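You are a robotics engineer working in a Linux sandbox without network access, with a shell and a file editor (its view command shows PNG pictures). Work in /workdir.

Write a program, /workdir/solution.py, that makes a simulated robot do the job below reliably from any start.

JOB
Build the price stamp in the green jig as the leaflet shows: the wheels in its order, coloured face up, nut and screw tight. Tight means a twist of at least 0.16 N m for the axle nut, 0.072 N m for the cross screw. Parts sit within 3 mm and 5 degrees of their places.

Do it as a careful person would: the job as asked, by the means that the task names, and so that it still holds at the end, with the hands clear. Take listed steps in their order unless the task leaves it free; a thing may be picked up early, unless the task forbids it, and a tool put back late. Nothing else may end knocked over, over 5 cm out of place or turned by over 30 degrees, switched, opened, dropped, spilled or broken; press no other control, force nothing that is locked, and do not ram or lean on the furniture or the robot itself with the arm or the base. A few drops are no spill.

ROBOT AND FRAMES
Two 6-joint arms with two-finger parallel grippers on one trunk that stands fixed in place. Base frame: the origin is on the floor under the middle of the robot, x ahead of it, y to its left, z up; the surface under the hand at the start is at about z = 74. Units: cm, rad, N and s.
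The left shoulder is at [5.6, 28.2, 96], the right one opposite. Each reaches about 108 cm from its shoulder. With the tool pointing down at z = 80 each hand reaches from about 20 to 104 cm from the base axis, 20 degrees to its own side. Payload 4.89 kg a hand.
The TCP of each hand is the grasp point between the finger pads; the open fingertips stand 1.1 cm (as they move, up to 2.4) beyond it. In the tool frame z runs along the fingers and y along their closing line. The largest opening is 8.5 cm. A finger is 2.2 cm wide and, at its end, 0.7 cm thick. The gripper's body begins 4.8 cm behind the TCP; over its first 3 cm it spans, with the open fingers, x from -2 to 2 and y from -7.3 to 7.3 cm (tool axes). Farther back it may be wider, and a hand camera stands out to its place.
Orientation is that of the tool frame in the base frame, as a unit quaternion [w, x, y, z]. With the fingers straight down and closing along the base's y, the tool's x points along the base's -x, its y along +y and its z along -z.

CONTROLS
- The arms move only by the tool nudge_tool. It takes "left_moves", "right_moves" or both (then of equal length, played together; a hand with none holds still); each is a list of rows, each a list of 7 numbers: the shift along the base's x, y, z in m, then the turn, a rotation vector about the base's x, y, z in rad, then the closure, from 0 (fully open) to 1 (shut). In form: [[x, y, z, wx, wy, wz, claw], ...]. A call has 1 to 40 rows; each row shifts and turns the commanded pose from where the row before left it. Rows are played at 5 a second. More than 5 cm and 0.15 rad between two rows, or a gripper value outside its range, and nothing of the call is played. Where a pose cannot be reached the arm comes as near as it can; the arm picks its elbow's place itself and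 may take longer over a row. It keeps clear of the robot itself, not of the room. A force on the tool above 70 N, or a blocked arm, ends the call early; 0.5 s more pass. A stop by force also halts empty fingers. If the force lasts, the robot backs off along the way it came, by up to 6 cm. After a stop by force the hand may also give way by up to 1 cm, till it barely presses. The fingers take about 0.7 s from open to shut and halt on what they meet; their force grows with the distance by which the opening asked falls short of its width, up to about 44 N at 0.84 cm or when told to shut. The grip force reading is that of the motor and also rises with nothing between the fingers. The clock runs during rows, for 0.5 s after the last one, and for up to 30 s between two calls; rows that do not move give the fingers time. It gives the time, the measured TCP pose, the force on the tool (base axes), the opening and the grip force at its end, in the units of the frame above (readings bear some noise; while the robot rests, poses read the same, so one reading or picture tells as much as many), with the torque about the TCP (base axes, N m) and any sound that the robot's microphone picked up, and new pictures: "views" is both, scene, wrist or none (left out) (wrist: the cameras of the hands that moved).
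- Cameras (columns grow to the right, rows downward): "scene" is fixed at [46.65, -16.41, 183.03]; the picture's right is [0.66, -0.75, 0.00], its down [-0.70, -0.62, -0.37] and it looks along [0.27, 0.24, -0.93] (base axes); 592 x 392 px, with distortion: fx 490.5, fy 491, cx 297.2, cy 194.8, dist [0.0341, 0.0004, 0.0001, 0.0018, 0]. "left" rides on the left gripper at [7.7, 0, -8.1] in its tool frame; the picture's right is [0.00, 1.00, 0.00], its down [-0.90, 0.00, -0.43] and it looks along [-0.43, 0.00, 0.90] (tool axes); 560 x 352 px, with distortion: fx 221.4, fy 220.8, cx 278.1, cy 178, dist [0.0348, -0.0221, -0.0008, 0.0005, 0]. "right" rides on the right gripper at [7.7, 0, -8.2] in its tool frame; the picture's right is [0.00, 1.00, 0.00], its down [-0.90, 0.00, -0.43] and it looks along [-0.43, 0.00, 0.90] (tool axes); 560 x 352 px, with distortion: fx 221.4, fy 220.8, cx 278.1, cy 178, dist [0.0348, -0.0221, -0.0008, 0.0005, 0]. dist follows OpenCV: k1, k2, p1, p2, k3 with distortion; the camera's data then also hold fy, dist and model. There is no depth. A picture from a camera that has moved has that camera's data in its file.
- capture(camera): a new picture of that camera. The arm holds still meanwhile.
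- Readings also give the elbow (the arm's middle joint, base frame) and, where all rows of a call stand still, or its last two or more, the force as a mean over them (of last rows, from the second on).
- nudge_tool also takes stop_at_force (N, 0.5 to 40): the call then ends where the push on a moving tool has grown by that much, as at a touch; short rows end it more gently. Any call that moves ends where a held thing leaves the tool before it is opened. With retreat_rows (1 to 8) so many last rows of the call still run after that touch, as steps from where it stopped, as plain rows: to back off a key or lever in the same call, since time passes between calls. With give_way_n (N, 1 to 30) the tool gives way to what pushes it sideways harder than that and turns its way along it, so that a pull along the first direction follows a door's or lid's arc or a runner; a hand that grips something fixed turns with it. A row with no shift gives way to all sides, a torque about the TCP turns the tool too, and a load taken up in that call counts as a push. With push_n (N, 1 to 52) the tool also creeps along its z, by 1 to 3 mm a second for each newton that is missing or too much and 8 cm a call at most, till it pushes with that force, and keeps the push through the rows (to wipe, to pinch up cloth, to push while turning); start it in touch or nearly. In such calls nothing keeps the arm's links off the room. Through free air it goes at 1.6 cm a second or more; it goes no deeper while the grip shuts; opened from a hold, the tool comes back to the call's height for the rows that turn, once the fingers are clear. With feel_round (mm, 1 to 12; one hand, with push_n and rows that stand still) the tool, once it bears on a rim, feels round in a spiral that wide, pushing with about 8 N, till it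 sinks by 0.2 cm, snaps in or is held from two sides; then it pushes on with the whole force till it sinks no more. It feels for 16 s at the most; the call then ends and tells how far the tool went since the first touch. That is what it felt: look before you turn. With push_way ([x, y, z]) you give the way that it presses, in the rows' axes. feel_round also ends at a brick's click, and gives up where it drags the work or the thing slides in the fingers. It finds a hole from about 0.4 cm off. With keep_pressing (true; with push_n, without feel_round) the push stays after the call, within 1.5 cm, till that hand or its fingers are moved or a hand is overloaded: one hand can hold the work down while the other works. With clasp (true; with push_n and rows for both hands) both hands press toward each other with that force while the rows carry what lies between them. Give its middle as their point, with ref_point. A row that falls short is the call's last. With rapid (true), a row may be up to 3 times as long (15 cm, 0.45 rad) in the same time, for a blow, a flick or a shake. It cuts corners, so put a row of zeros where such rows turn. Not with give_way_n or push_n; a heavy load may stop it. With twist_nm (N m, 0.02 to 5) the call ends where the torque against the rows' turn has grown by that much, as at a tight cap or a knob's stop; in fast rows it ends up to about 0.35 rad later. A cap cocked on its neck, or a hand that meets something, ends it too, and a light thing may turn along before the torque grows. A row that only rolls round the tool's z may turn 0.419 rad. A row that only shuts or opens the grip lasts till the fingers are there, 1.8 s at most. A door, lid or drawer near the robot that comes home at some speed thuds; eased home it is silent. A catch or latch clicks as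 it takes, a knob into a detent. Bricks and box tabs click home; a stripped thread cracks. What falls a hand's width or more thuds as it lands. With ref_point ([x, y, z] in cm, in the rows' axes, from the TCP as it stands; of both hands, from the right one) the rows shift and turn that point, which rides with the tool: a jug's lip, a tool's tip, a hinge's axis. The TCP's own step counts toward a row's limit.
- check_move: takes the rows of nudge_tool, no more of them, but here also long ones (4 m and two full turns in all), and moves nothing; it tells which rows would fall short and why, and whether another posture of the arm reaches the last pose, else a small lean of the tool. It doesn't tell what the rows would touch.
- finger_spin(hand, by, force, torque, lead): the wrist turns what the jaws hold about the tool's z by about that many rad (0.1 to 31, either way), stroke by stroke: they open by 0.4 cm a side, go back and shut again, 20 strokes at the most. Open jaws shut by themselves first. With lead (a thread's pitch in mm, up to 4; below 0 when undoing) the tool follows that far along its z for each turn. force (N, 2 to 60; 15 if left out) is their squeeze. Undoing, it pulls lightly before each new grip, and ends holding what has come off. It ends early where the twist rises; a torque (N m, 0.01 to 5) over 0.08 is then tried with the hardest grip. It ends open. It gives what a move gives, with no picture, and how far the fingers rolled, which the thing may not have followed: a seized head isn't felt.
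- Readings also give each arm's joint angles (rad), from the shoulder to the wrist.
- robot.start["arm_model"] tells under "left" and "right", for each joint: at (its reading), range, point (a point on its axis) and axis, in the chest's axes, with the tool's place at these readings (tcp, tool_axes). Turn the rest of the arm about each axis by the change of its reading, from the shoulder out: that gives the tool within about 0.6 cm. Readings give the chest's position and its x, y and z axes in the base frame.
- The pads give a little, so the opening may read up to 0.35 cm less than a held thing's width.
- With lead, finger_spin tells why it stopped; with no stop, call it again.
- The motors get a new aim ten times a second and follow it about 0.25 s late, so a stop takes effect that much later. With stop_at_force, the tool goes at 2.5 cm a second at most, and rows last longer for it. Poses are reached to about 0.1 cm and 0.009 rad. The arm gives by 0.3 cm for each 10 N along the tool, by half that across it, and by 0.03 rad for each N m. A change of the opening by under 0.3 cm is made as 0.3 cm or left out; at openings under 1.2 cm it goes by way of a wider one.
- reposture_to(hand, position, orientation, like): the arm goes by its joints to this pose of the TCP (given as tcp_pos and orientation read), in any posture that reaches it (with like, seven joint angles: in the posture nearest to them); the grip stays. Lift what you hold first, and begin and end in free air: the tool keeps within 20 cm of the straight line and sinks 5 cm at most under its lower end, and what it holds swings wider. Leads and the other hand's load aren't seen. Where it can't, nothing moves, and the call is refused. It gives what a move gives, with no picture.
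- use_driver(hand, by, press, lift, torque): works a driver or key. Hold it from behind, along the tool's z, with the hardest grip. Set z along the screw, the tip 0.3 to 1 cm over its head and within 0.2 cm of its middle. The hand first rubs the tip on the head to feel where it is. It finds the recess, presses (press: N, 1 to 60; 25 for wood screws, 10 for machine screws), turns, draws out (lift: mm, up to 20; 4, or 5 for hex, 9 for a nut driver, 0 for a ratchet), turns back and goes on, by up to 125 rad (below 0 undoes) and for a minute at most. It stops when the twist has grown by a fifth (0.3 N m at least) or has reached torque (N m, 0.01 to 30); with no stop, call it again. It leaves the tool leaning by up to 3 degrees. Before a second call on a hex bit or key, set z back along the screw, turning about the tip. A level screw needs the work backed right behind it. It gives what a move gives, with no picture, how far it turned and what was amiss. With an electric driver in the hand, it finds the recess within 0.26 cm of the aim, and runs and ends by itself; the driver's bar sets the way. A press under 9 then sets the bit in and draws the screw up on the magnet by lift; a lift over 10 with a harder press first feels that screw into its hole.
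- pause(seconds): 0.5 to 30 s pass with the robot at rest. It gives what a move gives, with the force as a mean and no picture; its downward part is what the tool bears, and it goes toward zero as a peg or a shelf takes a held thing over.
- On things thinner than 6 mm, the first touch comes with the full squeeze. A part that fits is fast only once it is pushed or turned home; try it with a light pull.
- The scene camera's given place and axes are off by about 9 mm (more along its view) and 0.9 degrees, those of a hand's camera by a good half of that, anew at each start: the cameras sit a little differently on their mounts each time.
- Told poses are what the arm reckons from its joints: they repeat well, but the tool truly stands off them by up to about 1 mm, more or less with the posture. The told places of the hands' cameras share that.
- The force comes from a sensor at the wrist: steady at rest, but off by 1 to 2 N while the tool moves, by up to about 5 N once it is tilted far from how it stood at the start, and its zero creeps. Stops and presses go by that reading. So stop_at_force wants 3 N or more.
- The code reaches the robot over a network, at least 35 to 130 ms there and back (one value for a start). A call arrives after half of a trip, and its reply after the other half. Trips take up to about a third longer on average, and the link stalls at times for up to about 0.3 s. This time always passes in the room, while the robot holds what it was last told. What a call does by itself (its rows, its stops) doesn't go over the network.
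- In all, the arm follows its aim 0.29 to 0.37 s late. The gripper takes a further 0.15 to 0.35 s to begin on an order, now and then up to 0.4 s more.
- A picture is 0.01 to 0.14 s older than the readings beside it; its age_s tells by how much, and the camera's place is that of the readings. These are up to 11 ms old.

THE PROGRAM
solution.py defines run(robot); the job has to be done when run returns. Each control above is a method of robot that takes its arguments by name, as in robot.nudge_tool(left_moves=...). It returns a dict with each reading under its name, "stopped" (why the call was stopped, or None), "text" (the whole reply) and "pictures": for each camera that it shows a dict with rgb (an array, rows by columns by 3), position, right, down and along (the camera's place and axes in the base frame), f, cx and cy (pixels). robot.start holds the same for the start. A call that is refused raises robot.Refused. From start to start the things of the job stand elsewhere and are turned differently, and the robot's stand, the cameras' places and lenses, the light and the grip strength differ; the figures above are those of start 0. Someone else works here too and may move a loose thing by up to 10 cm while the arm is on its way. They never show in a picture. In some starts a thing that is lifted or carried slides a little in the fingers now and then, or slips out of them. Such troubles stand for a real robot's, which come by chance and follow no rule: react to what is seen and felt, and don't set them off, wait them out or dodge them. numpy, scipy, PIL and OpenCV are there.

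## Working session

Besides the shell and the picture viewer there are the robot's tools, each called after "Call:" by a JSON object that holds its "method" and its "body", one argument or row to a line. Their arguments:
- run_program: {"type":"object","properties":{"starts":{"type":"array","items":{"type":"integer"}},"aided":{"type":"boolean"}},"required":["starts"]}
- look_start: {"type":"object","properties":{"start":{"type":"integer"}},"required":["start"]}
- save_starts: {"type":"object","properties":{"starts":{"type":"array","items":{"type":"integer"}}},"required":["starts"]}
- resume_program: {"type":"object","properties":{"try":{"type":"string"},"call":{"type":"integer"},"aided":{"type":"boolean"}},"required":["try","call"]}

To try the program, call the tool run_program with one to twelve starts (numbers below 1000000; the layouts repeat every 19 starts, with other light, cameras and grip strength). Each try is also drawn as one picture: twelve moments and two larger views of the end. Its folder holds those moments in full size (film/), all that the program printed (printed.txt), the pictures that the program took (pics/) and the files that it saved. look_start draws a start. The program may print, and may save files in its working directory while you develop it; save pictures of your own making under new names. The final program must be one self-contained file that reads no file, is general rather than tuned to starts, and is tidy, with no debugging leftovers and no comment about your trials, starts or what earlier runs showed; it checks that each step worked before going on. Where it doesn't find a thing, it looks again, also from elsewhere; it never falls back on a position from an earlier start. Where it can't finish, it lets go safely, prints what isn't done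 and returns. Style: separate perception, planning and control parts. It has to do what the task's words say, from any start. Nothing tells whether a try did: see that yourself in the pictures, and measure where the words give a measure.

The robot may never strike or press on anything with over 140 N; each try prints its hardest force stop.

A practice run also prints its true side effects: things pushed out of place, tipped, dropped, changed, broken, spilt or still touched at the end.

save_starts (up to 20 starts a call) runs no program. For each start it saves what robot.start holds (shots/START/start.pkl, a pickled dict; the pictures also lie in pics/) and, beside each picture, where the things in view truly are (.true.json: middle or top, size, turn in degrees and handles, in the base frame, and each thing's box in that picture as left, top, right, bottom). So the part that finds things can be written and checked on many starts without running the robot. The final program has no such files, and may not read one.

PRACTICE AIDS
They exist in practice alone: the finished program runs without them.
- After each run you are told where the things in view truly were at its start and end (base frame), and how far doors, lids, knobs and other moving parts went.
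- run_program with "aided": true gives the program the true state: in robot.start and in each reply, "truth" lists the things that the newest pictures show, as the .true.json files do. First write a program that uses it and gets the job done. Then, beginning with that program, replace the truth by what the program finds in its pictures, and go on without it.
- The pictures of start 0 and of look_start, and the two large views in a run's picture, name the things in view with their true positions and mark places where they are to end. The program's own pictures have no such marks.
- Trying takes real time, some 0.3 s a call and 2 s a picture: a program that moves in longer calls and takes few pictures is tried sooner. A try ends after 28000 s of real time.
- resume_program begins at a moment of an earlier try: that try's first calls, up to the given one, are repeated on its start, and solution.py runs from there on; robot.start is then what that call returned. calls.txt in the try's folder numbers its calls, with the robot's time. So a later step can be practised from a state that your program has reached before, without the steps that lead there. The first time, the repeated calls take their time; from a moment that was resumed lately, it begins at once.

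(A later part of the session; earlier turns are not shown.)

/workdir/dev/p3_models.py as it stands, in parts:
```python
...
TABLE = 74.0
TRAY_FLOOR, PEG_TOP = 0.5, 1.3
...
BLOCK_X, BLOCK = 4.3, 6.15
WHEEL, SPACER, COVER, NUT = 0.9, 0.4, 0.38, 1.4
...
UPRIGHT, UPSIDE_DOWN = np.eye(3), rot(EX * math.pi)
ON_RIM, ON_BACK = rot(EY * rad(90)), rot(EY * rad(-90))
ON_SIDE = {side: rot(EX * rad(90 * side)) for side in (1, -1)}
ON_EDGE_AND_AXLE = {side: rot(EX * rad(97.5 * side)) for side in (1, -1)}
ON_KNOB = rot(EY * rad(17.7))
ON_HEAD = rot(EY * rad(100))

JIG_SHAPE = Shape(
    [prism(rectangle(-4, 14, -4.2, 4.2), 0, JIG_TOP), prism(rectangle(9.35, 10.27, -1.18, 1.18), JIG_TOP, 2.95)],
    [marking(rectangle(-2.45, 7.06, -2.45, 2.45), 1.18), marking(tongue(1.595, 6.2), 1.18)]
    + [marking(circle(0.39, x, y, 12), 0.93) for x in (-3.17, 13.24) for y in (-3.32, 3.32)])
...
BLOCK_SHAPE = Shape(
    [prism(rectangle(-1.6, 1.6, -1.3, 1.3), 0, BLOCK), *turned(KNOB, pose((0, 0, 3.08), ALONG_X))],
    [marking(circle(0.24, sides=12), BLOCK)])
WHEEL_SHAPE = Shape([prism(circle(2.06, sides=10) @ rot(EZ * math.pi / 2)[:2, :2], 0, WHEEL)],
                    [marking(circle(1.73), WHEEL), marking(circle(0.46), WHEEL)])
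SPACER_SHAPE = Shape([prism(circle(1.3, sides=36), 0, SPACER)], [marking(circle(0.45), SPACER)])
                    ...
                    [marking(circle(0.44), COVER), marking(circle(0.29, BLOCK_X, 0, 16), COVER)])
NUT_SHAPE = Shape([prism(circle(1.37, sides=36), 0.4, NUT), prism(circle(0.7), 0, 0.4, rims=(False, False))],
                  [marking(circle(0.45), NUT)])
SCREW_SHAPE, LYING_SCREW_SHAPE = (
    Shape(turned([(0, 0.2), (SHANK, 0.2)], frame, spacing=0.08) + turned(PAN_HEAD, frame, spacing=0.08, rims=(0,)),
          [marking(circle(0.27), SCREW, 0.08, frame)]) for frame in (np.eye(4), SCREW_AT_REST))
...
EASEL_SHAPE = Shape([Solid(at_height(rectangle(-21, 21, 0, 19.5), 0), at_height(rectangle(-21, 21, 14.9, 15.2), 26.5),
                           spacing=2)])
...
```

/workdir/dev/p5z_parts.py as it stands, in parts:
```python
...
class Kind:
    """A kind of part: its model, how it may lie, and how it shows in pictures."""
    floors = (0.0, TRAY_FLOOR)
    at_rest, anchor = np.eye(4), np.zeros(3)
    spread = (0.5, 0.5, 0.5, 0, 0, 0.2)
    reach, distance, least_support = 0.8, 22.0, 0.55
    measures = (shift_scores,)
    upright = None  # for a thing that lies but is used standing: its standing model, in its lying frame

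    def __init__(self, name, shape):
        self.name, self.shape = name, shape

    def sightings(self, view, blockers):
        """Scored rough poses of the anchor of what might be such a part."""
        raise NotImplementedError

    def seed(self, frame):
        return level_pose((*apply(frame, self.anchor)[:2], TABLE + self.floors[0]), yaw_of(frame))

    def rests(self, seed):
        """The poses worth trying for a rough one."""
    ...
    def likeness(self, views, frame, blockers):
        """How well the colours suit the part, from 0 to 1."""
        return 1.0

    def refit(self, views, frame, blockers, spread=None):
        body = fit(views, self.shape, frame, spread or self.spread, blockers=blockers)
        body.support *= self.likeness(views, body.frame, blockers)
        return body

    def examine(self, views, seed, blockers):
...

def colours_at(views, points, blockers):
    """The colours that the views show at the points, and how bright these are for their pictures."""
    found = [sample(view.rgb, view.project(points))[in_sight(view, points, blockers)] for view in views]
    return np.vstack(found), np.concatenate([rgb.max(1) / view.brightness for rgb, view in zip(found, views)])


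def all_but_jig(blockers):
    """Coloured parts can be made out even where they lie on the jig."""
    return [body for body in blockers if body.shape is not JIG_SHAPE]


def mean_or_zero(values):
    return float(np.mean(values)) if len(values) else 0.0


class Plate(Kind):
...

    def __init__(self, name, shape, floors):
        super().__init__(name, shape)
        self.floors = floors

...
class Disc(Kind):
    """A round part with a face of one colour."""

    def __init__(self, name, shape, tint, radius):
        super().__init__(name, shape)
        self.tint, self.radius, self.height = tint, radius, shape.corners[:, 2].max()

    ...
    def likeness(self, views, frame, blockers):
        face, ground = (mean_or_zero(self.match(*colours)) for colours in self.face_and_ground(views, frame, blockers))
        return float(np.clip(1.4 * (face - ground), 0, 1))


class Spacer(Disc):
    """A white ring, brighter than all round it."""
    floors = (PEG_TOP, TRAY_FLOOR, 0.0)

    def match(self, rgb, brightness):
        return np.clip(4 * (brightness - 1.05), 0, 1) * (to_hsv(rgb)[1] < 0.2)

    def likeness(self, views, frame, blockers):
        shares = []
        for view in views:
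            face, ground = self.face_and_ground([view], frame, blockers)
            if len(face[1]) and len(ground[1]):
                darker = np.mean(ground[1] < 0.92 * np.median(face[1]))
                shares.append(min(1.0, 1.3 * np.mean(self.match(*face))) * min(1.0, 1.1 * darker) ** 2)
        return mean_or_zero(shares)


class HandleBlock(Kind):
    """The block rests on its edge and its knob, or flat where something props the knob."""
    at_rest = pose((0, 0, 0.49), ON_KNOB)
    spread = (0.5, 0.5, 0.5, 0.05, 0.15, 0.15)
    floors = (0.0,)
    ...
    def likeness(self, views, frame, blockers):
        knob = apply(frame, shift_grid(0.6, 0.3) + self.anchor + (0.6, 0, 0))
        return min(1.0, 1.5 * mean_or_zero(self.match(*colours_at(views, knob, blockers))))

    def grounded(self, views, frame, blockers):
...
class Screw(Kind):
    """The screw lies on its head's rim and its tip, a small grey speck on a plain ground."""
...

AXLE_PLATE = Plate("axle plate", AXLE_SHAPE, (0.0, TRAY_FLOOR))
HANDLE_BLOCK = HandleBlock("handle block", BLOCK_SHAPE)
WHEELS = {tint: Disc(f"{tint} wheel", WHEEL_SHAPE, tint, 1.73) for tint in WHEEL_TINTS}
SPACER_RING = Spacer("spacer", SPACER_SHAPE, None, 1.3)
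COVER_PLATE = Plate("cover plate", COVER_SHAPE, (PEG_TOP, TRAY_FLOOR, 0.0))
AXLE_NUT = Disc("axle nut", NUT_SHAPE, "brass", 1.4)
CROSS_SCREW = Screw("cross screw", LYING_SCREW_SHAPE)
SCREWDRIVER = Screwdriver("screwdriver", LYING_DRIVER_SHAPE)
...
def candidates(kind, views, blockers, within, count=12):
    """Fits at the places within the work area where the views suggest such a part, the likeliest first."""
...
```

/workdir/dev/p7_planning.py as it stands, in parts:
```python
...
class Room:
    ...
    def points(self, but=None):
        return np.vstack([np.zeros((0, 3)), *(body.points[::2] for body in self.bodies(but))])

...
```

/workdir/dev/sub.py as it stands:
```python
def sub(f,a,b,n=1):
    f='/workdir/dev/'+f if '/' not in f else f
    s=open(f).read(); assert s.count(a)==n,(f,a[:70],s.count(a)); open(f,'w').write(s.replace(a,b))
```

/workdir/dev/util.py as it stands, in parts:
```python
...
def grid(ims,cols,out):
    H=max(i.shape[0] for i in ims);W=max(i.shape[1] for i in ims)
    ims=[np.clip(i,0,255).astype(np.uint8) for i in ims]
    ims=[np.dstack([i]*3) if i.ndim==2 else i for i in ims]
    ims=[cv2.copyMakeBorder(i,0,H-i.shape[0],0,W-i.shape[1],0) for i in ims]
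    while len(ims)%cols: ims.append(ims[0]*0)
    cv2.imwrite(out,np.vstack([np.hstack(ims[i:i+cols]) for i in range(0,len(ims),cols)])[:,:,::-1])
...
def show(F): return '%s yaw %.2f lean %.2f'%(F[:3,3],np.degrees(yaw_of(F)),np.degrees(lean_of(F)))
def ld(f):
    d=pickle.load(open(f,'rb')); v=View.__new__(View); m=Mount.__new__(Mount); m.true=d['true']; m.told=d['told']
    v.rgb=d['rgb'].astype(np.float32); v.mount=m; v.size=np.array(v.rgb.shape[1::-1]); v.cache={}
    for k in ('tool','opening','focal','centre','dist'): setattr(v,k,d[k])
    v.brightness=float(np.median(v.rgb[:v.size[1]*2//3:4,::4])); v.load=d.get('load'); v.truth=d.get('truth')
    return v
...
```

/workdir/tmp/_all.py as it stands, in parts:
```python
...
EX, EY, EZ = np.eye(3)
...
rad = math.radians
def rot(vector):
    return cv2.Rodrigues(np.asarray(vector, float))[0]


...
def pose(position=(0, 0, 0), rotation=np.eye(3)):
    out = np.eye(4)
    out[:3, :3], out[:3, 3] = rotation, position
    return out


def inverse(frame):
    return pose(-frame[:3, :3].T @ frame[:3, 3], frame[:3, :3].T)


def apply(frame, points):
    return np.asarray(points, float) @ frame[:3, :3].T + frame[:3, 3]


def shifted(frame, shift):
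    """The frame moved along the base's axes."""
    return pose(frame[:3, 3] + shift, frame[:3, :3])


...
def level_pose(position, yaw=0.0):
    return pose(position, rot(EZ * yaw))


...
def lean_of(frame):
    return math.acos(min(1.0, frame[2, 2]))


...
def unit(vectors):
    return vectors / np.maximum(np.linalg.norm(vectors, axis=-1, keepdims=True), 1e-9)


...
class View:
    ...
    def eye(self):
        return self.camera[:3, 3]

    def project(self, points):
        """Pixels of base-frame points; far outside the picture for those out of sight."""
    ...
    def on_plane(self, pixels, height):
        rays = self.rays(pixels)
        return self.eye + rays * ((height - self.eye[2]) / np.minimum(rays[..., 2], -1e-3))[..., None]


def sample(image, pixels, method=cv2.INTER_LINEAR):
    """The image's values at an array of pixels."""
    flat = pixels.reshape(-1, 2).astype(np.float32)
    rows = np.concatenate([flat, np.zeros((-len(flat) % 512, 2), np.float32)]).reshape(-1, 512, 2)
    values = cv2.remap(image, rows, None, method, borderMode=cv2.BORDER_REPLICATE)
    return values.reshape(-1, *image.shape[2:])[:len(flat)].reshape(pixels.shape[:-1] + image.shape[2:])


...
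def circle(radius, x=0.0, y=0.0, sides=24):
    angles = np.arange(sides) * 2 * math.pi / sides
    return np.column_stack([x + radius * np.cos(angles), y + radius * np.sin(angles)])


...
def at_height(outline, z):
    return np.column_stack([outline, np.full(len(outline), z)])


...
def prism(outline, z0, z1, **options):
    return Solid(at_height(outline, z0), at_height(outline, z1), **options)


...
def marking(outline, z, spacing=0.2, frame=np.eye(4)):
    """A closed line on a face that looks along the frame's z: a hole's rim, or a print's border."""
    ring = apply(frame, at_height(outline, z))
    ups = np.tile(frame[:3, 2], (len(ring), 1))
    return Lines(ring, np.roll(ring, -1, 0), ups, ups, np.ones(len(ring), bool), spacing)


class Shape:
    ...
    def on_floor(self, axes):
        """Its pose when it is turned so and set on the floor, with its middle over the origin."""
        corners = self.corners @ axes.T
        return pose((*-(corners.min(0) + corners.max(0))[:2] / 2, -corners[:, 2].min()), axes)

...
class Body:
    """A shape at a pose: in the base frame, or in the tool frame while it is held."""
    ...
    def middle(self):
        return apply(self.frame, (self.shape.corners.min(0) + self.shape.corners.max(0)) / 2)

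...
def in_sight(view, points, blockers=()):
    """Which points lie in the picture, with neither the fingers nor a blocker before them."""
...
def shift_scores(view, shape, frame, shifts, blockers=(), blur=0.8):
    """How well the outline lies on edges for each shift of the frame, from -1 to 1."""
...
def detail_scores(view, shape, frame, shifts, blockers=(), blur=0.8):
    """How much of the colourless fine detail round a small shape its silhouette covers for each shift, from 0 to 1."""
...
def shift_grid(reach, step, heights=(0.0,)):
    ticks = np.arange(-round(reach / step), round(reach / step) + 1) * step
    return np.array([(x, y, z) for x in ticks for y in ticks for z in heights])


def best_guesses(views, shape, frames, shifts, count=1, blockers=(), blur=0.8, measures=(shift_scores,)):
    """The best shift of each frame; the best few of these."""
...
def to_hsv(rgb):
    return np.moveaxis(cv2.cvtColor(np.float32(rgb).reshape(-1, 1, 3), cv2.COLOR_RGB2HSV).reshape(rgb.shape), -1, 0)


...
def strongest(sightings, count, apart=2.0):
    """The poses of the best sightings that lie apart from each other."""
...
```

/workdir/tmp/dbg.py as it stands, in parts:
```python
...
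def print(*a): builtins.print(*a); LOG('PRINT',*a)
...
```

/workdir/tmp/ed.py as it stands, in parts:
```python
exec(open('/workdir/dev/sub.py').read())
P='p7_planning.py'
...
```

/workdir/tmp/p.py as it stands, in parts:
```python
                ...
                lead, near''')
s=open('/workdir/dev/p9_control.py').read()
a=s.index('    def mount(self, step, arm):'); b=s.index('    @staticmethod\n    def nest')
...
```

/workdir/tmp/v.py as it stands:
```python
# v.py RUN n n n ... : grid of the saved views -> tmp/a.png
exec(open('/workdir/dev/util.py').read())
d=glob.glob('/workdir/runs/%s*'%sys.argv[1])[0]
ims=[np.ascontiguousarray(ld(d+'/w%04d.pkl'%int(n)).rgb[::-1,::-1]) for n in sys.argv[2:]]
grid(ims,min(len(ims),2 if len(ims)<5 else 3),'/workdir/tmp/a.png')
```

```bash
cd /workdir; export OMP_NUM_THREADS=1; cat dev/util.py; sed -n 1,25p tmp/t50.py; cat tmp/t66.py; ls runs/038_start66 runs/038_start58 runs/038_start69 | tr '\n' ' '; python tmp/v.py 038_start66 127 131 137 158 163 168
```

```text
import pickle,glob,sys,os,json
_src=''.join(open(f).read() for f in sorted(glob.glob('/workdir/dev/p[0-9]*_*.py')))
open('/workdir/tmp/_all.py','w').write(_src)
exec(compile(_src,'/workdir/tmp/_all.py','exec'))
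np.set_printoptions(precision=3,suppress=True,linewidth=170)
def qpose(r,h):
    q=r[h+'_orientation']; return pose(r[h+'_tcp_pos'],Rotation.from_quat([q[1],q[2],q[3],q[0]]).as_matrix())
def mounts(start):
    s=pickle.load(open(f'/workdir/shots/{start}/start.pkl','rb'))
    return {h:Mount(qpose(s,h),s['pictures'][h]) for h in ('left','right')}
def load(f,m,h=None):
    d=pickle.load(open(f,'rb')); L=d['last']
    h=h or min(('left','right'),key=lambda h:norm(np.array(L[h+'_tcp_pos'])-d['position']))
    return View(d,m,L[h+'_tcp_pos'],L[h+'_opening'])
def grid(ims,cols,out):
    H=max(i.shape[0] for i in ims);W=max(i.shape[1] for i in ims)
    ims=[np.clip(i,0,255).astype(np.uint8) for i in ims]
    ims=[np.dstack([i]*3) if i.ndim==2 else i for i in ims]
    ims=[cv2.copyMakeBorder(i,0,H-i.shape[0],0,W-i.shape[1],0) for i in ims]
    while len(ims)%cols: ims.append(ims[0]*0)
    cv2.imwrite(out,np.vstack([np.hstack(ims[i:i+cols]) for i in range(0,len(ims),cols)])[:,:,::-1])
def ortho(v,F,xr,yr,res,ticks=True):
    "plane z=0 of frame F; x to the right, y up"
    xs=np.arange(xr[0],xr[1],res); ys=np.arange(yr[1],yr[0],-res)
    X,Y=np.meshgrid(xs,ys)
    im=sample(v.rgb,v.project(apply(F,np.stack([X,Y,0*X],-1))),cv2.INTER_CUBIC)
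    return im
def overlay(v,bodies,size=440,held=False,pad=10,gain=1.0,half=None):
    uvs=[]
    for b in bodies:
        F=v.tool@b.frame if held else b.frame
        p,_=seen_outline(v,b.shape,F); uvs.append(v.project(apply(F,p)))
    uv=np.vstack(uvs)
    if len(uv)==0: uv=v.project(apply(F,b.shape.corners))
    c=(uv.min(0)+uv.max(0))/2; h=half or (uv.max(0)-uv.min(0)).max()/2+pad; k=size/2/h
    im=cv2.warpAffine(v.rgb*gain,np.array([[k,0,size/2-k*c[0]],[0,k,size/2-k*c[1]]]),(size,size),flags=cv2.INTER_CUBIC)
    im=np.clip(im,0,255).astype(np.uint8)
    for p in (uv-c)*k+size/2: cv2.circle(im,tuple(np.round(p).astype(int).tolist()),1,(255,0,255),-1)
    return np.ascontiguousarray(im[::-1,::-1])
def show(F): return '%s yaw %.2f lean %.2f'%(F[:3,3],np.degrees(yaw_of(F)),np.degrees(lean_of(F)))
def ld(f):
    d=pickle.load(open(f,'rb')); v=View.__new__(View); m=Mount.__new__(Mount); m.true=d['true']; m.told=d['told']
    v.rgb=d['rgb'].astype(np.float32); v.mount=m; v.size=np.array(v.rgb.shape[1::-1]); v.cache={}
    for k in ('tool','opening','focal','centre','dist'): setattr(v,k,d[k])
    v.brightness=float(np.median(v.rgb[:v.size[1]*2//3:4,::4])); v.load=d.get('load'); v.truth=d.get('truth')
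    return v
def run_views(folder,tag='',ms=None):
    s=pickle.load(open(folder+'/start.pkl','rb'))
    ms=ms or {h:Mount(qpose(s,h),s['pictures'][h]) for h in ('left','right')}
    out=[]
    for f in sorted(glob.glob(folder+'/v[0-9]*_%s*.pkl'%tag)):
        d=pickle.load(open(f,'rb')); h=d['hand']; L=d['last']
        v=View(d,ms[h],L[h+'_tcp_pos'],L[h+'_opening']); v.hand=h; v.truth=d.get('truth') or []; v.tag=os.path.basename(f)[5:-4]; v.file=f; out.append(v)
    return out,ms,s
def folder_of(S): return glob.glob('/workdir/runs/01[45]_start%d'%S)[0]
def truth_of(S):
    seen={}
    for f in sorted(glob.glob(f'/workdir/shots/{S}/pics/*.true.json')):
        for t in json.load(open(f))['things']: seen[(t['name'],tuple(t['centre']))]=t
    return list(seen.values())
def calibrated(S):
    vs,ms,s=run_views(folder_of(S)); c=pickle.load(open('/workdir/tmp/cal.pkl','rb'))[S]
    for h in ms: ms[h].true=c[h][0]
    return vs,c['left'][1],s
exec(open('/workdir/dev/util.py').read())
import re,collections
class Rec: pass
_G=globals()
class _U(pickle.Unpickler):
    def persistent_load(s,k): return None if k=='ROBOT' else WHEELS[k[1]] if isinstance(k,tuple) else _G[k]
    def find_class(s,m,n):
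        return _G[n] if n in _G and isinstance(_G[n],type) and not m.startswith(('numpy','builtins','scipy')) else super().find_class(m,n)
out=collections.defaultdict(list)
for run in sys.argv[1:]:
    log=open(run+'/log.txt').read().split('\n')
    last=None
    for l in log:
        m=re.search(r'check .*\[(\d+), (\d+)\]',l)
        if m: last=m.groups()
        m=re.search(r'#(\d+) STEP ([a-z ]+)',l)
        if m and last and 'aside' not in l and 'screw' not in l:
            b=_U(open(run+'/ck%04d.pkl'%int(m.group(1)),'rb')).load()
            st=b.steps[0]; vs=[ld(run+'/w%04d.pkl'%int(n)) for n in last]
            part=Body(st.kind.shape,b.plate@pose(st.seat))
            bl=b.room.blockers()
            r=refit_placed(vs,part,st.ledges[0],bl)
            o=offset_between(part.frame,r.frame)
            out[st.kind.name.split()[-1]].append((r.support,np.hypot(*o[:2]),o[2],st.kind.likeness(vs,r.frame,bl)))
for k,v in out.items():
exec(open('/workdir/tmp/t50.py').read().split('out=')[0])
steps={s.kind.name:s for s in assembly_steps(['red'])}
hand=lambda o: hand_bulk(o)
for name,st in steps.items():
    for p in st.pinches:
        if p.laying_tilt is None: continue
        F=st.kind.shape.on_floor(p.attitude if not (name=='handle block' and p.attitude is UPSIDE_DOWN) else ON_KNOB@UPSIDE_DOWN)
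        T=F@p.tool(rad(p.headings[0]),rad(p.tilts[0])); held=inverse(T)@F
        R=st.kind.shape.on_floor(tool_axes(0,rad(p.laying_tilt))@held[:3,:3]); T2=R@inverse(held)
        def low(T,o):
            H=hand_bulk(o); return 'pads %.2f housing %.2f rest %.2f'%(min(apply(T,H.solids[k].corners)[:,2].min() for k in (1,4)),apply(T,H.solids[-1].corners)[:,2].min(),min(apply(T,H.solids[k].corners)[:,2].min() for k in (0,2,3,5,6,7)))
        loc=apply(held,st.kind.shape.points)
        # contact patch: part points near the pad plane inside the pad
        gap=-hand_bulk(round(p.opening,1)).depth(loc).max()
        print(name,p.headings[0],'pick:',low(T,round(p.opening,1)),'| lay:',low(T2,round(p.width,1)),'lean %.0f'%np.degrees(lean_of(R)),'gap to open hand %.2f'%gap,'point in tool',apply(held,p.point).round(2))
runs/038_start58: calls.txt film film.png log.txt pics printed.txt solution.py u0207.pkl w0003.pkl w0005.pkl w0008.pkl w0010.pkl w0012.pkl w0014.pkl w0016.pkl w0018.pkl w0020.pkl w0022.pkl w0024.pkl w0026.pkl w0029.pkl w0031.pkl w0033.pkl w0035.pkl w0037.pkl w0039.pkl w0041.pkl w0043.pkl w0045.pkl w0047.pkl w0049.pkl w0051.pkl w0053.pkl w0055.pkl w0057.pkl w0060.pkl w0062.pkl w0064.pkl w0066.pkl w0068.pkl w0070.pkl w0072.pkl w0074.pkl w0076.pkl w0078.pkl w0080.pkl w0082.pkl w0090.pkl w0101.pkl w0103.pkl w0105.pkl w0107.pkl w0109.pkl w0111.pkl w0113.pkl w0115.pkl w0120.pkl w0122.pkl w0124.pkl w0126.pkl w0128.pkl w0130.pkl w0132.pkl w0134.pkl w0136.pkl w0138.pkl w0140.pkl w0142.pkl w0145.pkl w0147.pkl w0149.pkl w0151.pkl w0153.pkl w0155.pkl w0159.pkl w0162.pkl w0171.pkl w0182.pkl w0185.pkl w0194.pkl w0207.pkl w0210.pkl w0213.pkl w0217.pkl w0219.pkl w0221.pkl w0227.pkl w0239.pkl w0241.pkl w0244.pkl w0247.pkl  runs/038_start66: calls.txt film film.png log.txt pics printed.txt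 solution.py u0127.pkl u0158.pkl u0191.pkl w0003.pkl w0005.pkl w0008.pkl w0010.pkl w0012.pkl w0014.pkl w0016.pkl w0018.pkl w0020.pkl w0022.pkl w0024.pkl w0026.pkl w0029.pkl w0031.pkl w0033.pkl w0035.pkl w0037.pkl w0039.pkl w0041.pkl w0043.pkl w0045.pkl w0047.pkl w0049.pkl w0051.pkl w0053.pkl w0055.pkl w0057.pkl w0060.pkl w0062.pkl w0064.pkl w0066.pkl w0068.pkl w0070.pkl w0072.pkl w0074.pkl w0076.pkl w0078.pkl w0081.pkl w0083.pkl w0092.pkl w0104.pkl w0106.pkl w0115.pkl w0127.pkl w0129.pkl w0131.pkl w0135.pkl w0137.pkl w0139.pkl w0145.pkl w0158.pkl w0160.pkl w0163.pkl w0166.pkl w0168.pkl w0170.pkl w0179.pkl w0191.pkl w0193.pkl w0195.pkl w0197.pkl w0199.pkl w0201.pkl w0203.pkl w0205.pkl w0211.pkl  runs/038_start69: calls.txt film film.png log.txt pics printed.txt solution.py w0003.pkl w0005.pkl w0008.pkl w0010.pkl w0012.pkl w0014.pkl w0016.pkl w0018.pkl w0020.pkl w0022.pkl w0024.pkl w0026.pkl w0029.pkl w0031.pkl w0033.pkl w0035.pkl w0037.pkl w0039.pkl w0041.pkl w0043.pkl w0045.pkl w0047.pkl w0049.pkl w0051.pkl w0053.pkl w0055.pkl w0057.pkl w0060.pkl w0062.pkl w0064.pkl w0066.pkl w0068.pkl w0070.pkl w0072.pkl w0074.pkl w0076.pkl w0078.pkl w0080.pkl w0082.pkl w0091.pkl 
```

View /workdir/tmp/a.png

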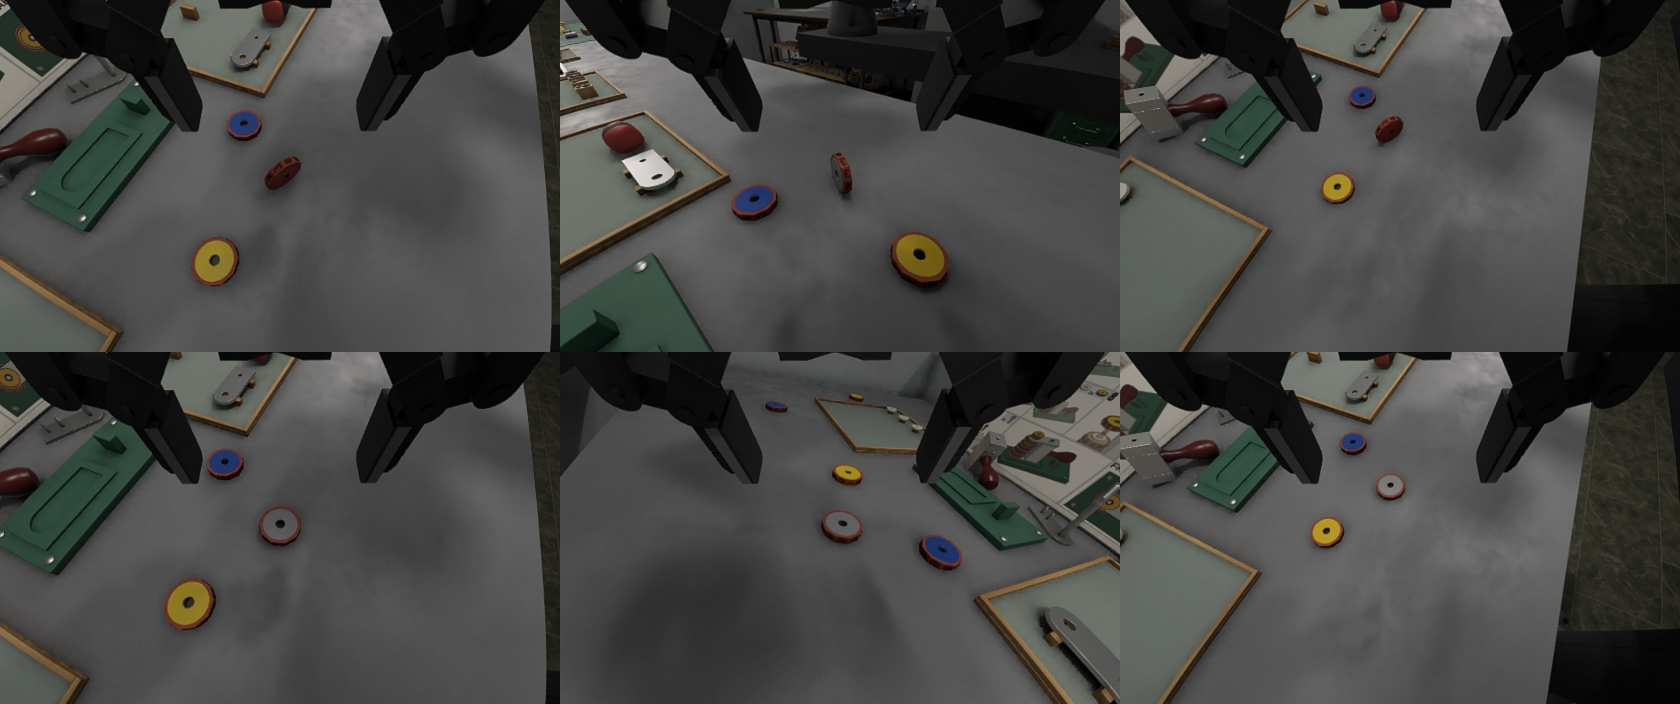

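```bash
cd /workdir; export OMP_NUM_THREADS=1; cat > tmp/t70.py <<'E'
exec(open('/workdir/dev/util.py').read())
ims=[]
def crop(v,p,half,size=330):
    c=v.project(np.array(p)); k=size/2/half
    im=cv2.warpAffine(v.rgb*1.3,np.array([[k,0,size/2-k*c[0]],[0,k,size/2-k*c[1]]]),(size,size),flags=cv2.INTER_CUBIC)
    return np.clip(im,0,255).astype(np.uint8)[::-1,::-1]
for n in (139,141,168,170):
    v=ld('runs/036_start69/w%04d.pkl'%n); t=[t for t in v.truth if 'block' in t['name']]; print(n,t and (t[0]['centre'],t[0]['yaw'],t[0]['tilt']))
    ims.append(crop(v,t[0]['centre'] if t else (67,-4,75),65))
for n in (207,210,213,217):
    v=ld('runs/038_start58/w%04d.pkl'%n); ims.append(crop(v,(57.7,19.7,74.9),30))
grid(ims,4,'tmp/a.png')
E
python tmp/t70.py
```

```text
139 ([52.4, 3.3, 75.4], 53.0, 90)
141 ([52.4, 3.3, 75.4], 53.0, 90)
168 ([52.4, 3.3, 75.4], 53.0, 90)
170 ([52.4, 3.3, 75.4], 53.0, 90)
```

View /workdir/tmp/a.png

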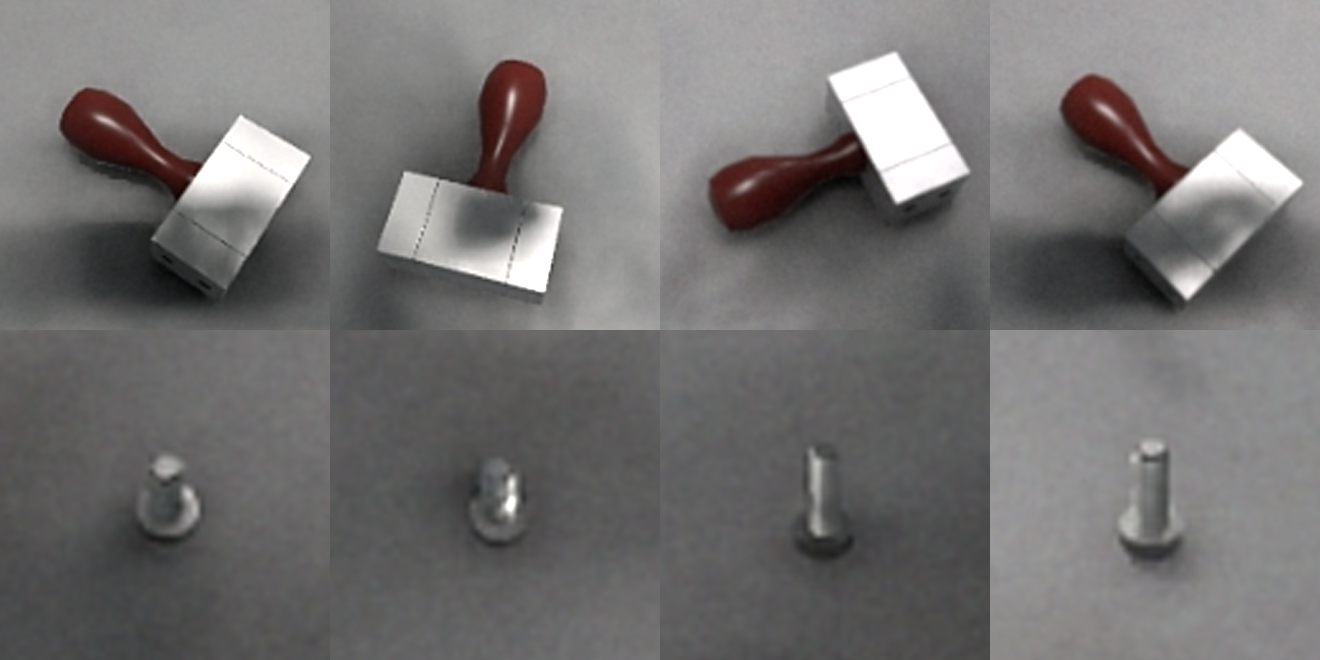

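```bash
cd /workdir; mkdir -p tmp/bak2; cp dev/p*.py tmp/bak2/; cat > tmp/ed1.py <<'E'
exec(open('/workdir/dev/sub.py').read())
M='/workdir/dev/p3_models.py'; P='/workdir/dev/p5z_parts.py'; L='/workdir/dev/p7_planning.py'; C='/workdir/dev/p9_control.py'
sub(M,'''ON_HEAD = rot(EY * rad(100))
''','''ON_HEAD = rot(EY * rad(100))
UNDERSIDE = pose(rotation=UPSIDE_DOWN)
''')
sub(M,'''[marking(circle(1.73), WHEEL), marking(circle(0.46), WHEEL)])''',
'''[marking(circle(radius), z, frame=side)
                     for radius in (1.73, 0.46) for z, side in ((WHEEL, np.eye(4)), (0, UNDERSIDE))])''')
sub(M,'''prism(circle(0.7), 0, 0.4, rims=(False, False))],
                  [marking(circle(0.45), NUT)])''','''prism(circle(0.7), 0, 0.4, rims=(True, False))],
                  [marking(circle(0.45), NUT), marking(circle(0.45), 0, frame=UNDERSIDE)])''')
sub(P,'''    upright = None  # for a thing that lies but is used standing: its standing model, in its lying frame

    def __init__(self, name, shape):
        self.name, self.shape = name, shape
''','''    upright = None  # for a thing that lies but is used standing: its standing model, in its lying frame

    def __init__(self, name, shape, upsets=()):
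        self.name, self.shape = name, shape
        self.upset = Upset(self, upsets) if upsets else None
''')
sub(P,'''        return 1.0

    def refit(''','''        return 1.0

    def upset_likeness(self, views, frame, blockers):
        """The same for any attitude."""
        return self.likeness(views, frame, blockers)

    def refit(''')
sub(P,'''def colours_at(''','''class Upset(Kind):
    """A kind of part as it lies when a fall has left it in a wrong attitude."""
    spread = (0.5, 0.5, 0.5, 0.15, 0.15, 0.15)

    def __init__(self, kind, attitudes):
        super().__init__(kind.name, kind.shape)
        self.likeness, self.reach, self.measures = kind.upset_likeness, kind.reach, kind.measures
        self.anchor = Body(kind.shape, np.eye(4)).middle
        self.lies = [kind.shape.on_floor(attitude) for attitude in attitudes]

    def rests(self, seed):
        return [level_pose((*seed[:2, 3], TABLE), turn) @ lie
                for lie in self.lies for turn in np.radians(np.arange(0, 360, 10))]

    def sightings(self, view, blockers):
        """Its outline is tried in every pose all over the middle of the picture."""
        seen, shifts = [], shift_grid(4.8, 0.4)
        for tile in shift_grid(9.6, 9.6) + view.on_plane(view.centre, TABLE):
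            for frame in self.rests(pose(tile)):
                scores = shift_scores(view, self.shape, frame, shifts, all_but_jig(blockers), 1.6)
                seen.append((scores.max(), self.seed(shifted(frame, shifts[scores.argmax()]))))
        return [(score, frame) for (score, _), frame in zip(sorted(seen, key=lambda s: -s[0]), strongest(seen, 8))]

    def examine(self, views, seed, blockers):
        shifts = shift_grid(self.reach, self.reach / 4, self.floors)
        frames = self.rests(seed)
        share = len(frames) // len(self.lies)
        guesses = [guess for first in range(0, len(frames), share)
                   for guess in best_guesses(views, self.shape, frames[first:first + share], shifts, 3, blockers,
                                             measures=self.measures)]
        return max((self.refit(views, guess, blockers) for guess in guesses), key=lambda body: body.support)

    def grounded(self, views, frame, blockers):
        return self.refit(views, frame, blockers)


def colours_at(''')
sub(P,'''    def __init__(self, name, shape, floors):
        super().__init__(name, shape)''','''    def __init__(self, name, shape, floors, upsets=()):
        super().__init__(name, shape, upsets)''')
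sub(P,'''    def __init__(self, name, shape, tint, radius):
        super().__init__(name, shape)''','''    def __init__(self, name, shape, tint, radius, upsets=()):
        super().__init__(name, shape, upsets)''')
sub(P,'''        return float(np.clip(1.4 * (face - ground), 0, 1))

''','''        return float(np.clip(1.4 * (face - ground), 0, 1))

    def match_back(self, rgb, brightness):
        return self.match(rgb, brightness)

    def upset_likeness(self, views, frame, blockers):
        shares, weights = [0.0], [1e-6]
        for view in views:
            facing = unit(apply(inverse(frame), view.eye))[2]
            z, match = (self.height, self.match) if facing > 0 else (0.0, self.match_back)
            rgb, brightness = colours_at([view], apply(frame, at_height(circle(self.radius / 2 + 0.25), z)), blockers)
            if len(rgb):
                shares.append(np.mean(match(rgb, brightness)))
                weights.append(facing ** 2)
        return min(1.0, 1.4 * np.average(shares, weights=weights))


class Wheel(Disc):
    """Only its face is coloured; its back is grey."""

    def match_back(self, rgb, brightness):
        return to_hsv(rgb)[1] < 0.22

''')
sub(P,'''        return min(1.0, 1.5 * mean_or_zero(self.match(*colours_at(views, knob, blockers))))
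''','''        maroon = min(1.0, 1.5 * mean_or_zero(self.match(*colours_at(views, knob, blockers))))
        return maroon * (1 - 0.25 * self.reversal(views, frame, blockers))

    @staticmethod
    def reversal(views, frame, blockers):
        """How clearly the ends are swapped, from 0 to 1: the top has one hole, and the bottom has two."""
        signs = []
        for view, (z, outward) in itertools.product(views, ((BLOCK, 1), (0.0, -1))):
            spots = apply(frame, shift_grid(0.2, 0.1) + np.array([(x, 0, z) for x in (0, -0.8, 0.8)])[:, None])
            facing = outward * unit(view.eye - spots[0, 0]) @ frame[:3, 2]
            if facing > 0.3 and in_sight(view, spots[:, 0], blockers).all():
                middle, *sides = np.log(sample(view.rgb, view.project(spots)).mean(2).min(1) + 10)
                signs.append(outward * (middle - max(sides) if outward < 0 else middle - max(sides)))
        return float(np.clip(5 * mean_or_zero(signs), 0, 1))
''')
sub(P,'''(middle - max(sides) if outward < 0 else middle - max(sides))''','''(middle - max(sides))''')
sub(P,'''    def refit(self, views, frame, blockers, spread=None):
        """Its edges''','''    def upset_likeness(self, views, frame, blockers):
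        steel, _ = colours_at(views, Body(self.shape, frame).points[::4], blockers)
        covered = np.mean([detail_scores(view, self.shape, frame, np.zeros((1, 3)), blockers) for view in views])
        return mean_or_zero(to_hsv(steel)[1] < 0.2) * min(1.0, 1.3 * covered) if len(steel) else 0.0

    def refit(self, views, frame, blockers, spread=None):
        """Its edges''')
sub(P,'''AXLE_SHAPE, (0.0, TRAY_FLOOR))''','''AXLE_SHAPE, (0.0, TRAY_FLOOR), [*ON_EDGE_AND_AXLE.values()])''')
sub(P,'''HandleBlock("handle block", BLOCK_SHAPE)''','''HandleBlock("handle block", BLOCK_SHAPE, [*ON_SIDE.values(), ON_KNOB @ UPSIDE_DOWN, ON_BACK])''')
sub(P,'''Disc(f"{tint} wheel", WHEEL_SHAPE, tint, 1.73)''','''Wheel(f"{tint} wheel", WHEEL_SHAPE, tint, 1.73, [UPSIDE_DOWN, ON_RIM])''')
sub(P,'''NUT_SHAPE, "brass", 1.4)''','''NUT_SHAPE, "brass", 1.4, [UPSIDE_DOWN, ON_RIM])''')
sub(P,'''Screw("cross screw", LYING_SCREW_SHAPE)''','''Screw("cross screw", LYING_SCREW_SHAPE, [ON_HEAD])''')
E
python tmp/ed1.py; cat > tmp/t71.py <<'E'
exec(open('/workdir/dev/util.py').read())
import time
def V(run,*ns): return [ld('runs/%s/w%04d.pkl'%(run,n)) for n in ns]
def jig_of(run):
    import re
    l=[l for l in open('runs/%s/log.txt'%run) if ' jig [' in l][0]
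    f=[float(x) for x in re.findall(r'-?\d+\.?\d*',l.split(' jig ')[1])]
    return [Body(JIG_SHAPE,level_pose(f[:3],rad(f[3]))),Body(EASEL_SHAPE,level_pose(f[6:9],rad(f[9])))]
def test(run,kind,far,close,p):
    bl=jig_of(run)
    for k in (kind,kind.upset):
        if far:
            t=time.process_time(); c=candidates(k,V(run,*far),bl,lambda p:True)
            print(run,kind.name,type(k).__name__,'%.0fs'%(time.process_time()-t),[(b.middle.round(1).tolist(),round(np.degrees(lean_of(b.frame))),round(float(b.support),2)) for b in c[:4]])
        t=time.process_time(); vs=V(run,*close); b=k.grounded(vs,k.examine(vs,pose((*p,TABLE)) if k is not HANDLE_BLOCK else k.seed(c[0].frame) if far else pose((*p,TABLE)),bl).frame,bl)
        print('    close',type(k).__name__,b.middle.round(2),show(b.frame),'z',b.frame[:3,2].round(2),'s%.2f'%b.support,'%.0fs'%(time.process_time()-t))
if __name__=='__main__':
  if sys.argv[1]=='0':
    test('036_start69',HANDLE_BLOCK,(139,141),(168,170),(52.6,3.3))
    test('038_start58',CROSS_SCREW,(219,221),(207,210),(57.9,19.6))
    test('038_start58',CROSS_SCREW,(),(207,210,213,217),(57.9,19.6))
    test('038_start58',CROSS_SCREW,(),(244,247),(57.3,20))
    test('038_start58',AXLE_PLATE,(101,103),(101,103),(50.8,11.4))
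    test('038_start60',AXLE_NUT,(100,102),(100,102),(44.7,4.4))
  else:
    test('038_start66',WHEELS['red'],(137,139),(127,129),(55.6,-4.7))
    test('038_start66',WHEELS['red'],(168,170),(158,160),(53.8,-4.6))
    test('038_start66',WHEELS['red'],(199,201),(191,193,195,197),(55.4,-5))
    test('038_start66',WHEELS['red'],(104,106),(104,106),(55.8,-4.6))
    test('038_start60',WHEELS['yellow'],(166,168),(156,158),(49,7))
E
export OMP_NUM_THREADS=1 OPENBLAS_NUM_THREADS=1; python tmp/t71.py 0 > tmp/o0.txt 2>&1 & sleep 1; python tmp/t71.py 1 > tmp/o1.txt 2>&1; wait; cat tmp/o0.txt tmp/o1.txt
```

```text
036_start69 handle block HandleBlock 1s [([52.0, 3.9, 76.3], 17, 0.4)]
    close HandleBlock [52.22  3.57 76.74] [49.624  0.634 74.746] yaw 49.23 lean 17.40 z [0.21 0.22 0.95] s0.43 1s
Traceback (most recent call last):
  File "/workdir/tmp/t71.py", line 19, in <module>
    test('036_start69',HANDLE_BLOCK,(139,141),(168,170),(52.6,3.3))
    ~~~~^^^^^^^^^^^^^^^^^^^^^^^^^^^^^^^^^^^^^^^^^^^^^^^^^^^^^^^^^^^
  File "/workdir/tmp/t71.py", line 13, in test
    t=time.process_time(); c=candidates(k,V(run,*far),bl,lambda p:True)
                             ~~~~~~~~~~^^^^^^^^^^^^^^^^^^^^^^^^^^^^^^^^
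  File "/workdir/tmp/_all.py", line 1104, in candidates
    bodies.append(kind.examine(nearest, seed, blockers))
                  ~~~~~~~~~~~~^^^^^^^^^^^^^^^^^^^^^^^^^
  File "/workdir/tmp/_all.py", line 835, in examine
    return max((self.refit(views, guess, blockers) for guess in guesses), key=lambda body: body.support)
  File "/workdir/tmp/_all.py", line 835, in <genexpr>
    return max((self.refit(views, guess, blockers) for guess in guesses), key=lambda body: body.support)
                ~~~~~~~~~~^^^^^^^^^^^^^^^^^^^^^^^^
  File "/workdir/tmp/_all.py", line 783, in refit
    body.support *= self.likeness(views, body.frame, blockers)
                    ~~~~~~~~~~~~~^^^^^^^^^^^^^^^^^^^^^^^^^^^^^
  File "/workdir/tmp/_all.py", line 779, in upset_likeness
    return self.likeness(views, frame, blockers)
           ~~~~~~~~~~~~~^^^^^^^^^^^^^^^^^^^^^^^^
  File "/workdir/tmp/_all.py", line 963, in likeness
    maroon = min(1.0, 1.5 * mean_or_zero(self.match(*colours_at(views, knob, blockers))))
                                         ~~~~~~~~~~^^^^^^^^^^^^^^^^^^^^^^^^^^^^^^^^^^^^
  File "/workdir/tmp/_all.py", line 946, in match
    return tinted(rgb, "maroon") * np.clip(5 * (1.25 - brightness), 0, 1)
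           ~~~~~~^^^^^^^^^^^^^^^
  File "/workdir/tmp/_all.py", line 596, in tinted
    hue, saturation, value = to_hsv(rgb)
                             ~~~~~~^^^^^
  File "/workdir/tmp/_all.py", line 581, in to_hsv
    return np.moveaxis(cv2.cvtColor(np.float32(rgb).reshape(-1, 1, 3), cv2.COLOR_RGB2HSV).reshape(rgb.shape), -1, 0)
                       ~~~~~~~~~~~~^^^^^^^^^^^^^^^^^^^^^^^^^^^^^^^^^^^^^^^^^^^^^^^^^^^^^^
cv2.error: OpenCV(4.12.0) /io/opencv/modules/imgproc/src/color.cpp:199: error: (-215:Assertion failed) !_src.empty() in function 'cvtColor'

038_start66 red wheel Wheel 1s [([67.3, -29.9, 74.6], 0, 0.09), ([69.8, -34.6, 74.0], 0, 0.01)]
    close Wheel [55.61 -4.7  74.95] [55.615 -4.704 74.5  ] yaw 7.34 lean 0.00 z [ 0. -0.  1.] s0.08 0s
038_start66 red wheel Upset 33s [([64.0, -14.8, 75.2], 175, 0.38), ([65.3, 13.6, 75.9], 89, 0.34), ([65.8, 12.9, 76.1], 87, 0.27), ([65.9, -10.1, 75.7], 97, 0.22)]
    close Upset [55.3  -4.38 75.65] [55.443 -4.439 76.077] yaw 117.83 lean 160.08 z [-0.31  0.13 -0.94] s0.03 2s
038_start66 red wheel Wheel 0s [([69.5, -34.0, 74.5], 0, 0.21)]
    close Wheel [53.75 -4.54 74.45] [53.75  -4.538 74.   ] yaw -0.32 lean 0.00 z [ 0. -0.  1.] s0.00 0s
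038_start66 red wheel Upset 32s [([53.8, -4.6, 74.3], 179, 0.98), ([64.3, 15.0, 74.5], 166, 0.38), ([62.3, -14.7, 76.6], 95, 0.31), ([65.0, -9.9, 76.9], 97, 0.28)]
    close Upset [53.8  -4.57 74.29] [53.798 -4.571 74.744] yaw 34.77 lean 179.79 z [ 0.  0. -1.] s0.94 1s
038_start66 red wheel Wheel 0s [([69.7, -34.4, 74.1], 0, 0.02)]
    close Wheel [55.46 -5.   74.95] [55.461 -5.001 74.5  ] yaw 33.64 lean 0.00 z [-0.  0.  1.] s0.08 1s
038_start66 red wheel Upset 32s [([55.4, -5.0, 75.9], 90, 0.86), ([65.6, 13.5, 75.9], 92, 0.4), ([64.0, -15.1, 74.9], 176, 0.38), ([65.9, 12.9, 76.1], 86, 0.29)]
    close Upset [55.4  -4.96 75.9 ] [55.011 -4.729 75.904] yaw 59.76 lean 90.07 z [ 0.86 -0.51 -0.  ] s0.89 3s
038_start66 red wheel Wheel 1s [([55.8, -4.5, 74.3], 0, 0.91), ([67.9, -30.8, 74.2], 0, 0.16)]
    close Wheel [55.73 -4.52 74.45] [55.73  -4.524 74.   ] yaw 18.36 lean 0.00 z [-0.  0.  1.] s0.88 0s
038_start66 red wheel Upset 31s [([70.5, 7.7, 76.7], 85, 0.41), ([64.2, -14.7, 76.1], 87, 0.35), ([54.7, -4.6, 76.0], 89, 0.35), ([60.0, 5.5, 76.1], 77, 0.17)]
    close Upset [55.14 -4.62 75.6 ] [55.578 -4.668 75.534] yaw -155.24 lean 81.62 z [-0.98  0.11  0.15] s0.33 2s
038_start60 yellow wheel Wheel 1s [([59.9, 1.3, 74.3], 0, 0.86), ([49.2, 6.8, 74.9], 0, 0.43), ([44.4, 3.7, 74.3], 0, 0.37)]
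    close Wheel [49.    6.97 74.95] [49.     6.967 74.5  ] yaw 7.87 lean 0.00 z [ 0. -0.  1.] s0.14 0s
038_start60 yellow wheel Upset 30s [([49.1, 6.9, 75.8], 93, 0.91), ([59.8, 1.4, 75.1], 100, 0.62), ([47.1, 5.7, 76.3], 83, 0.32), ([57.6, 2.8, 76.7], 93, 0.32)]
    close Upset [49.02  6.94 75.85] [49.412  6.711 75.852] yaw -120.82 lean 89.80 z [-0.86  0.5   0.  ] s0.90 1s
```

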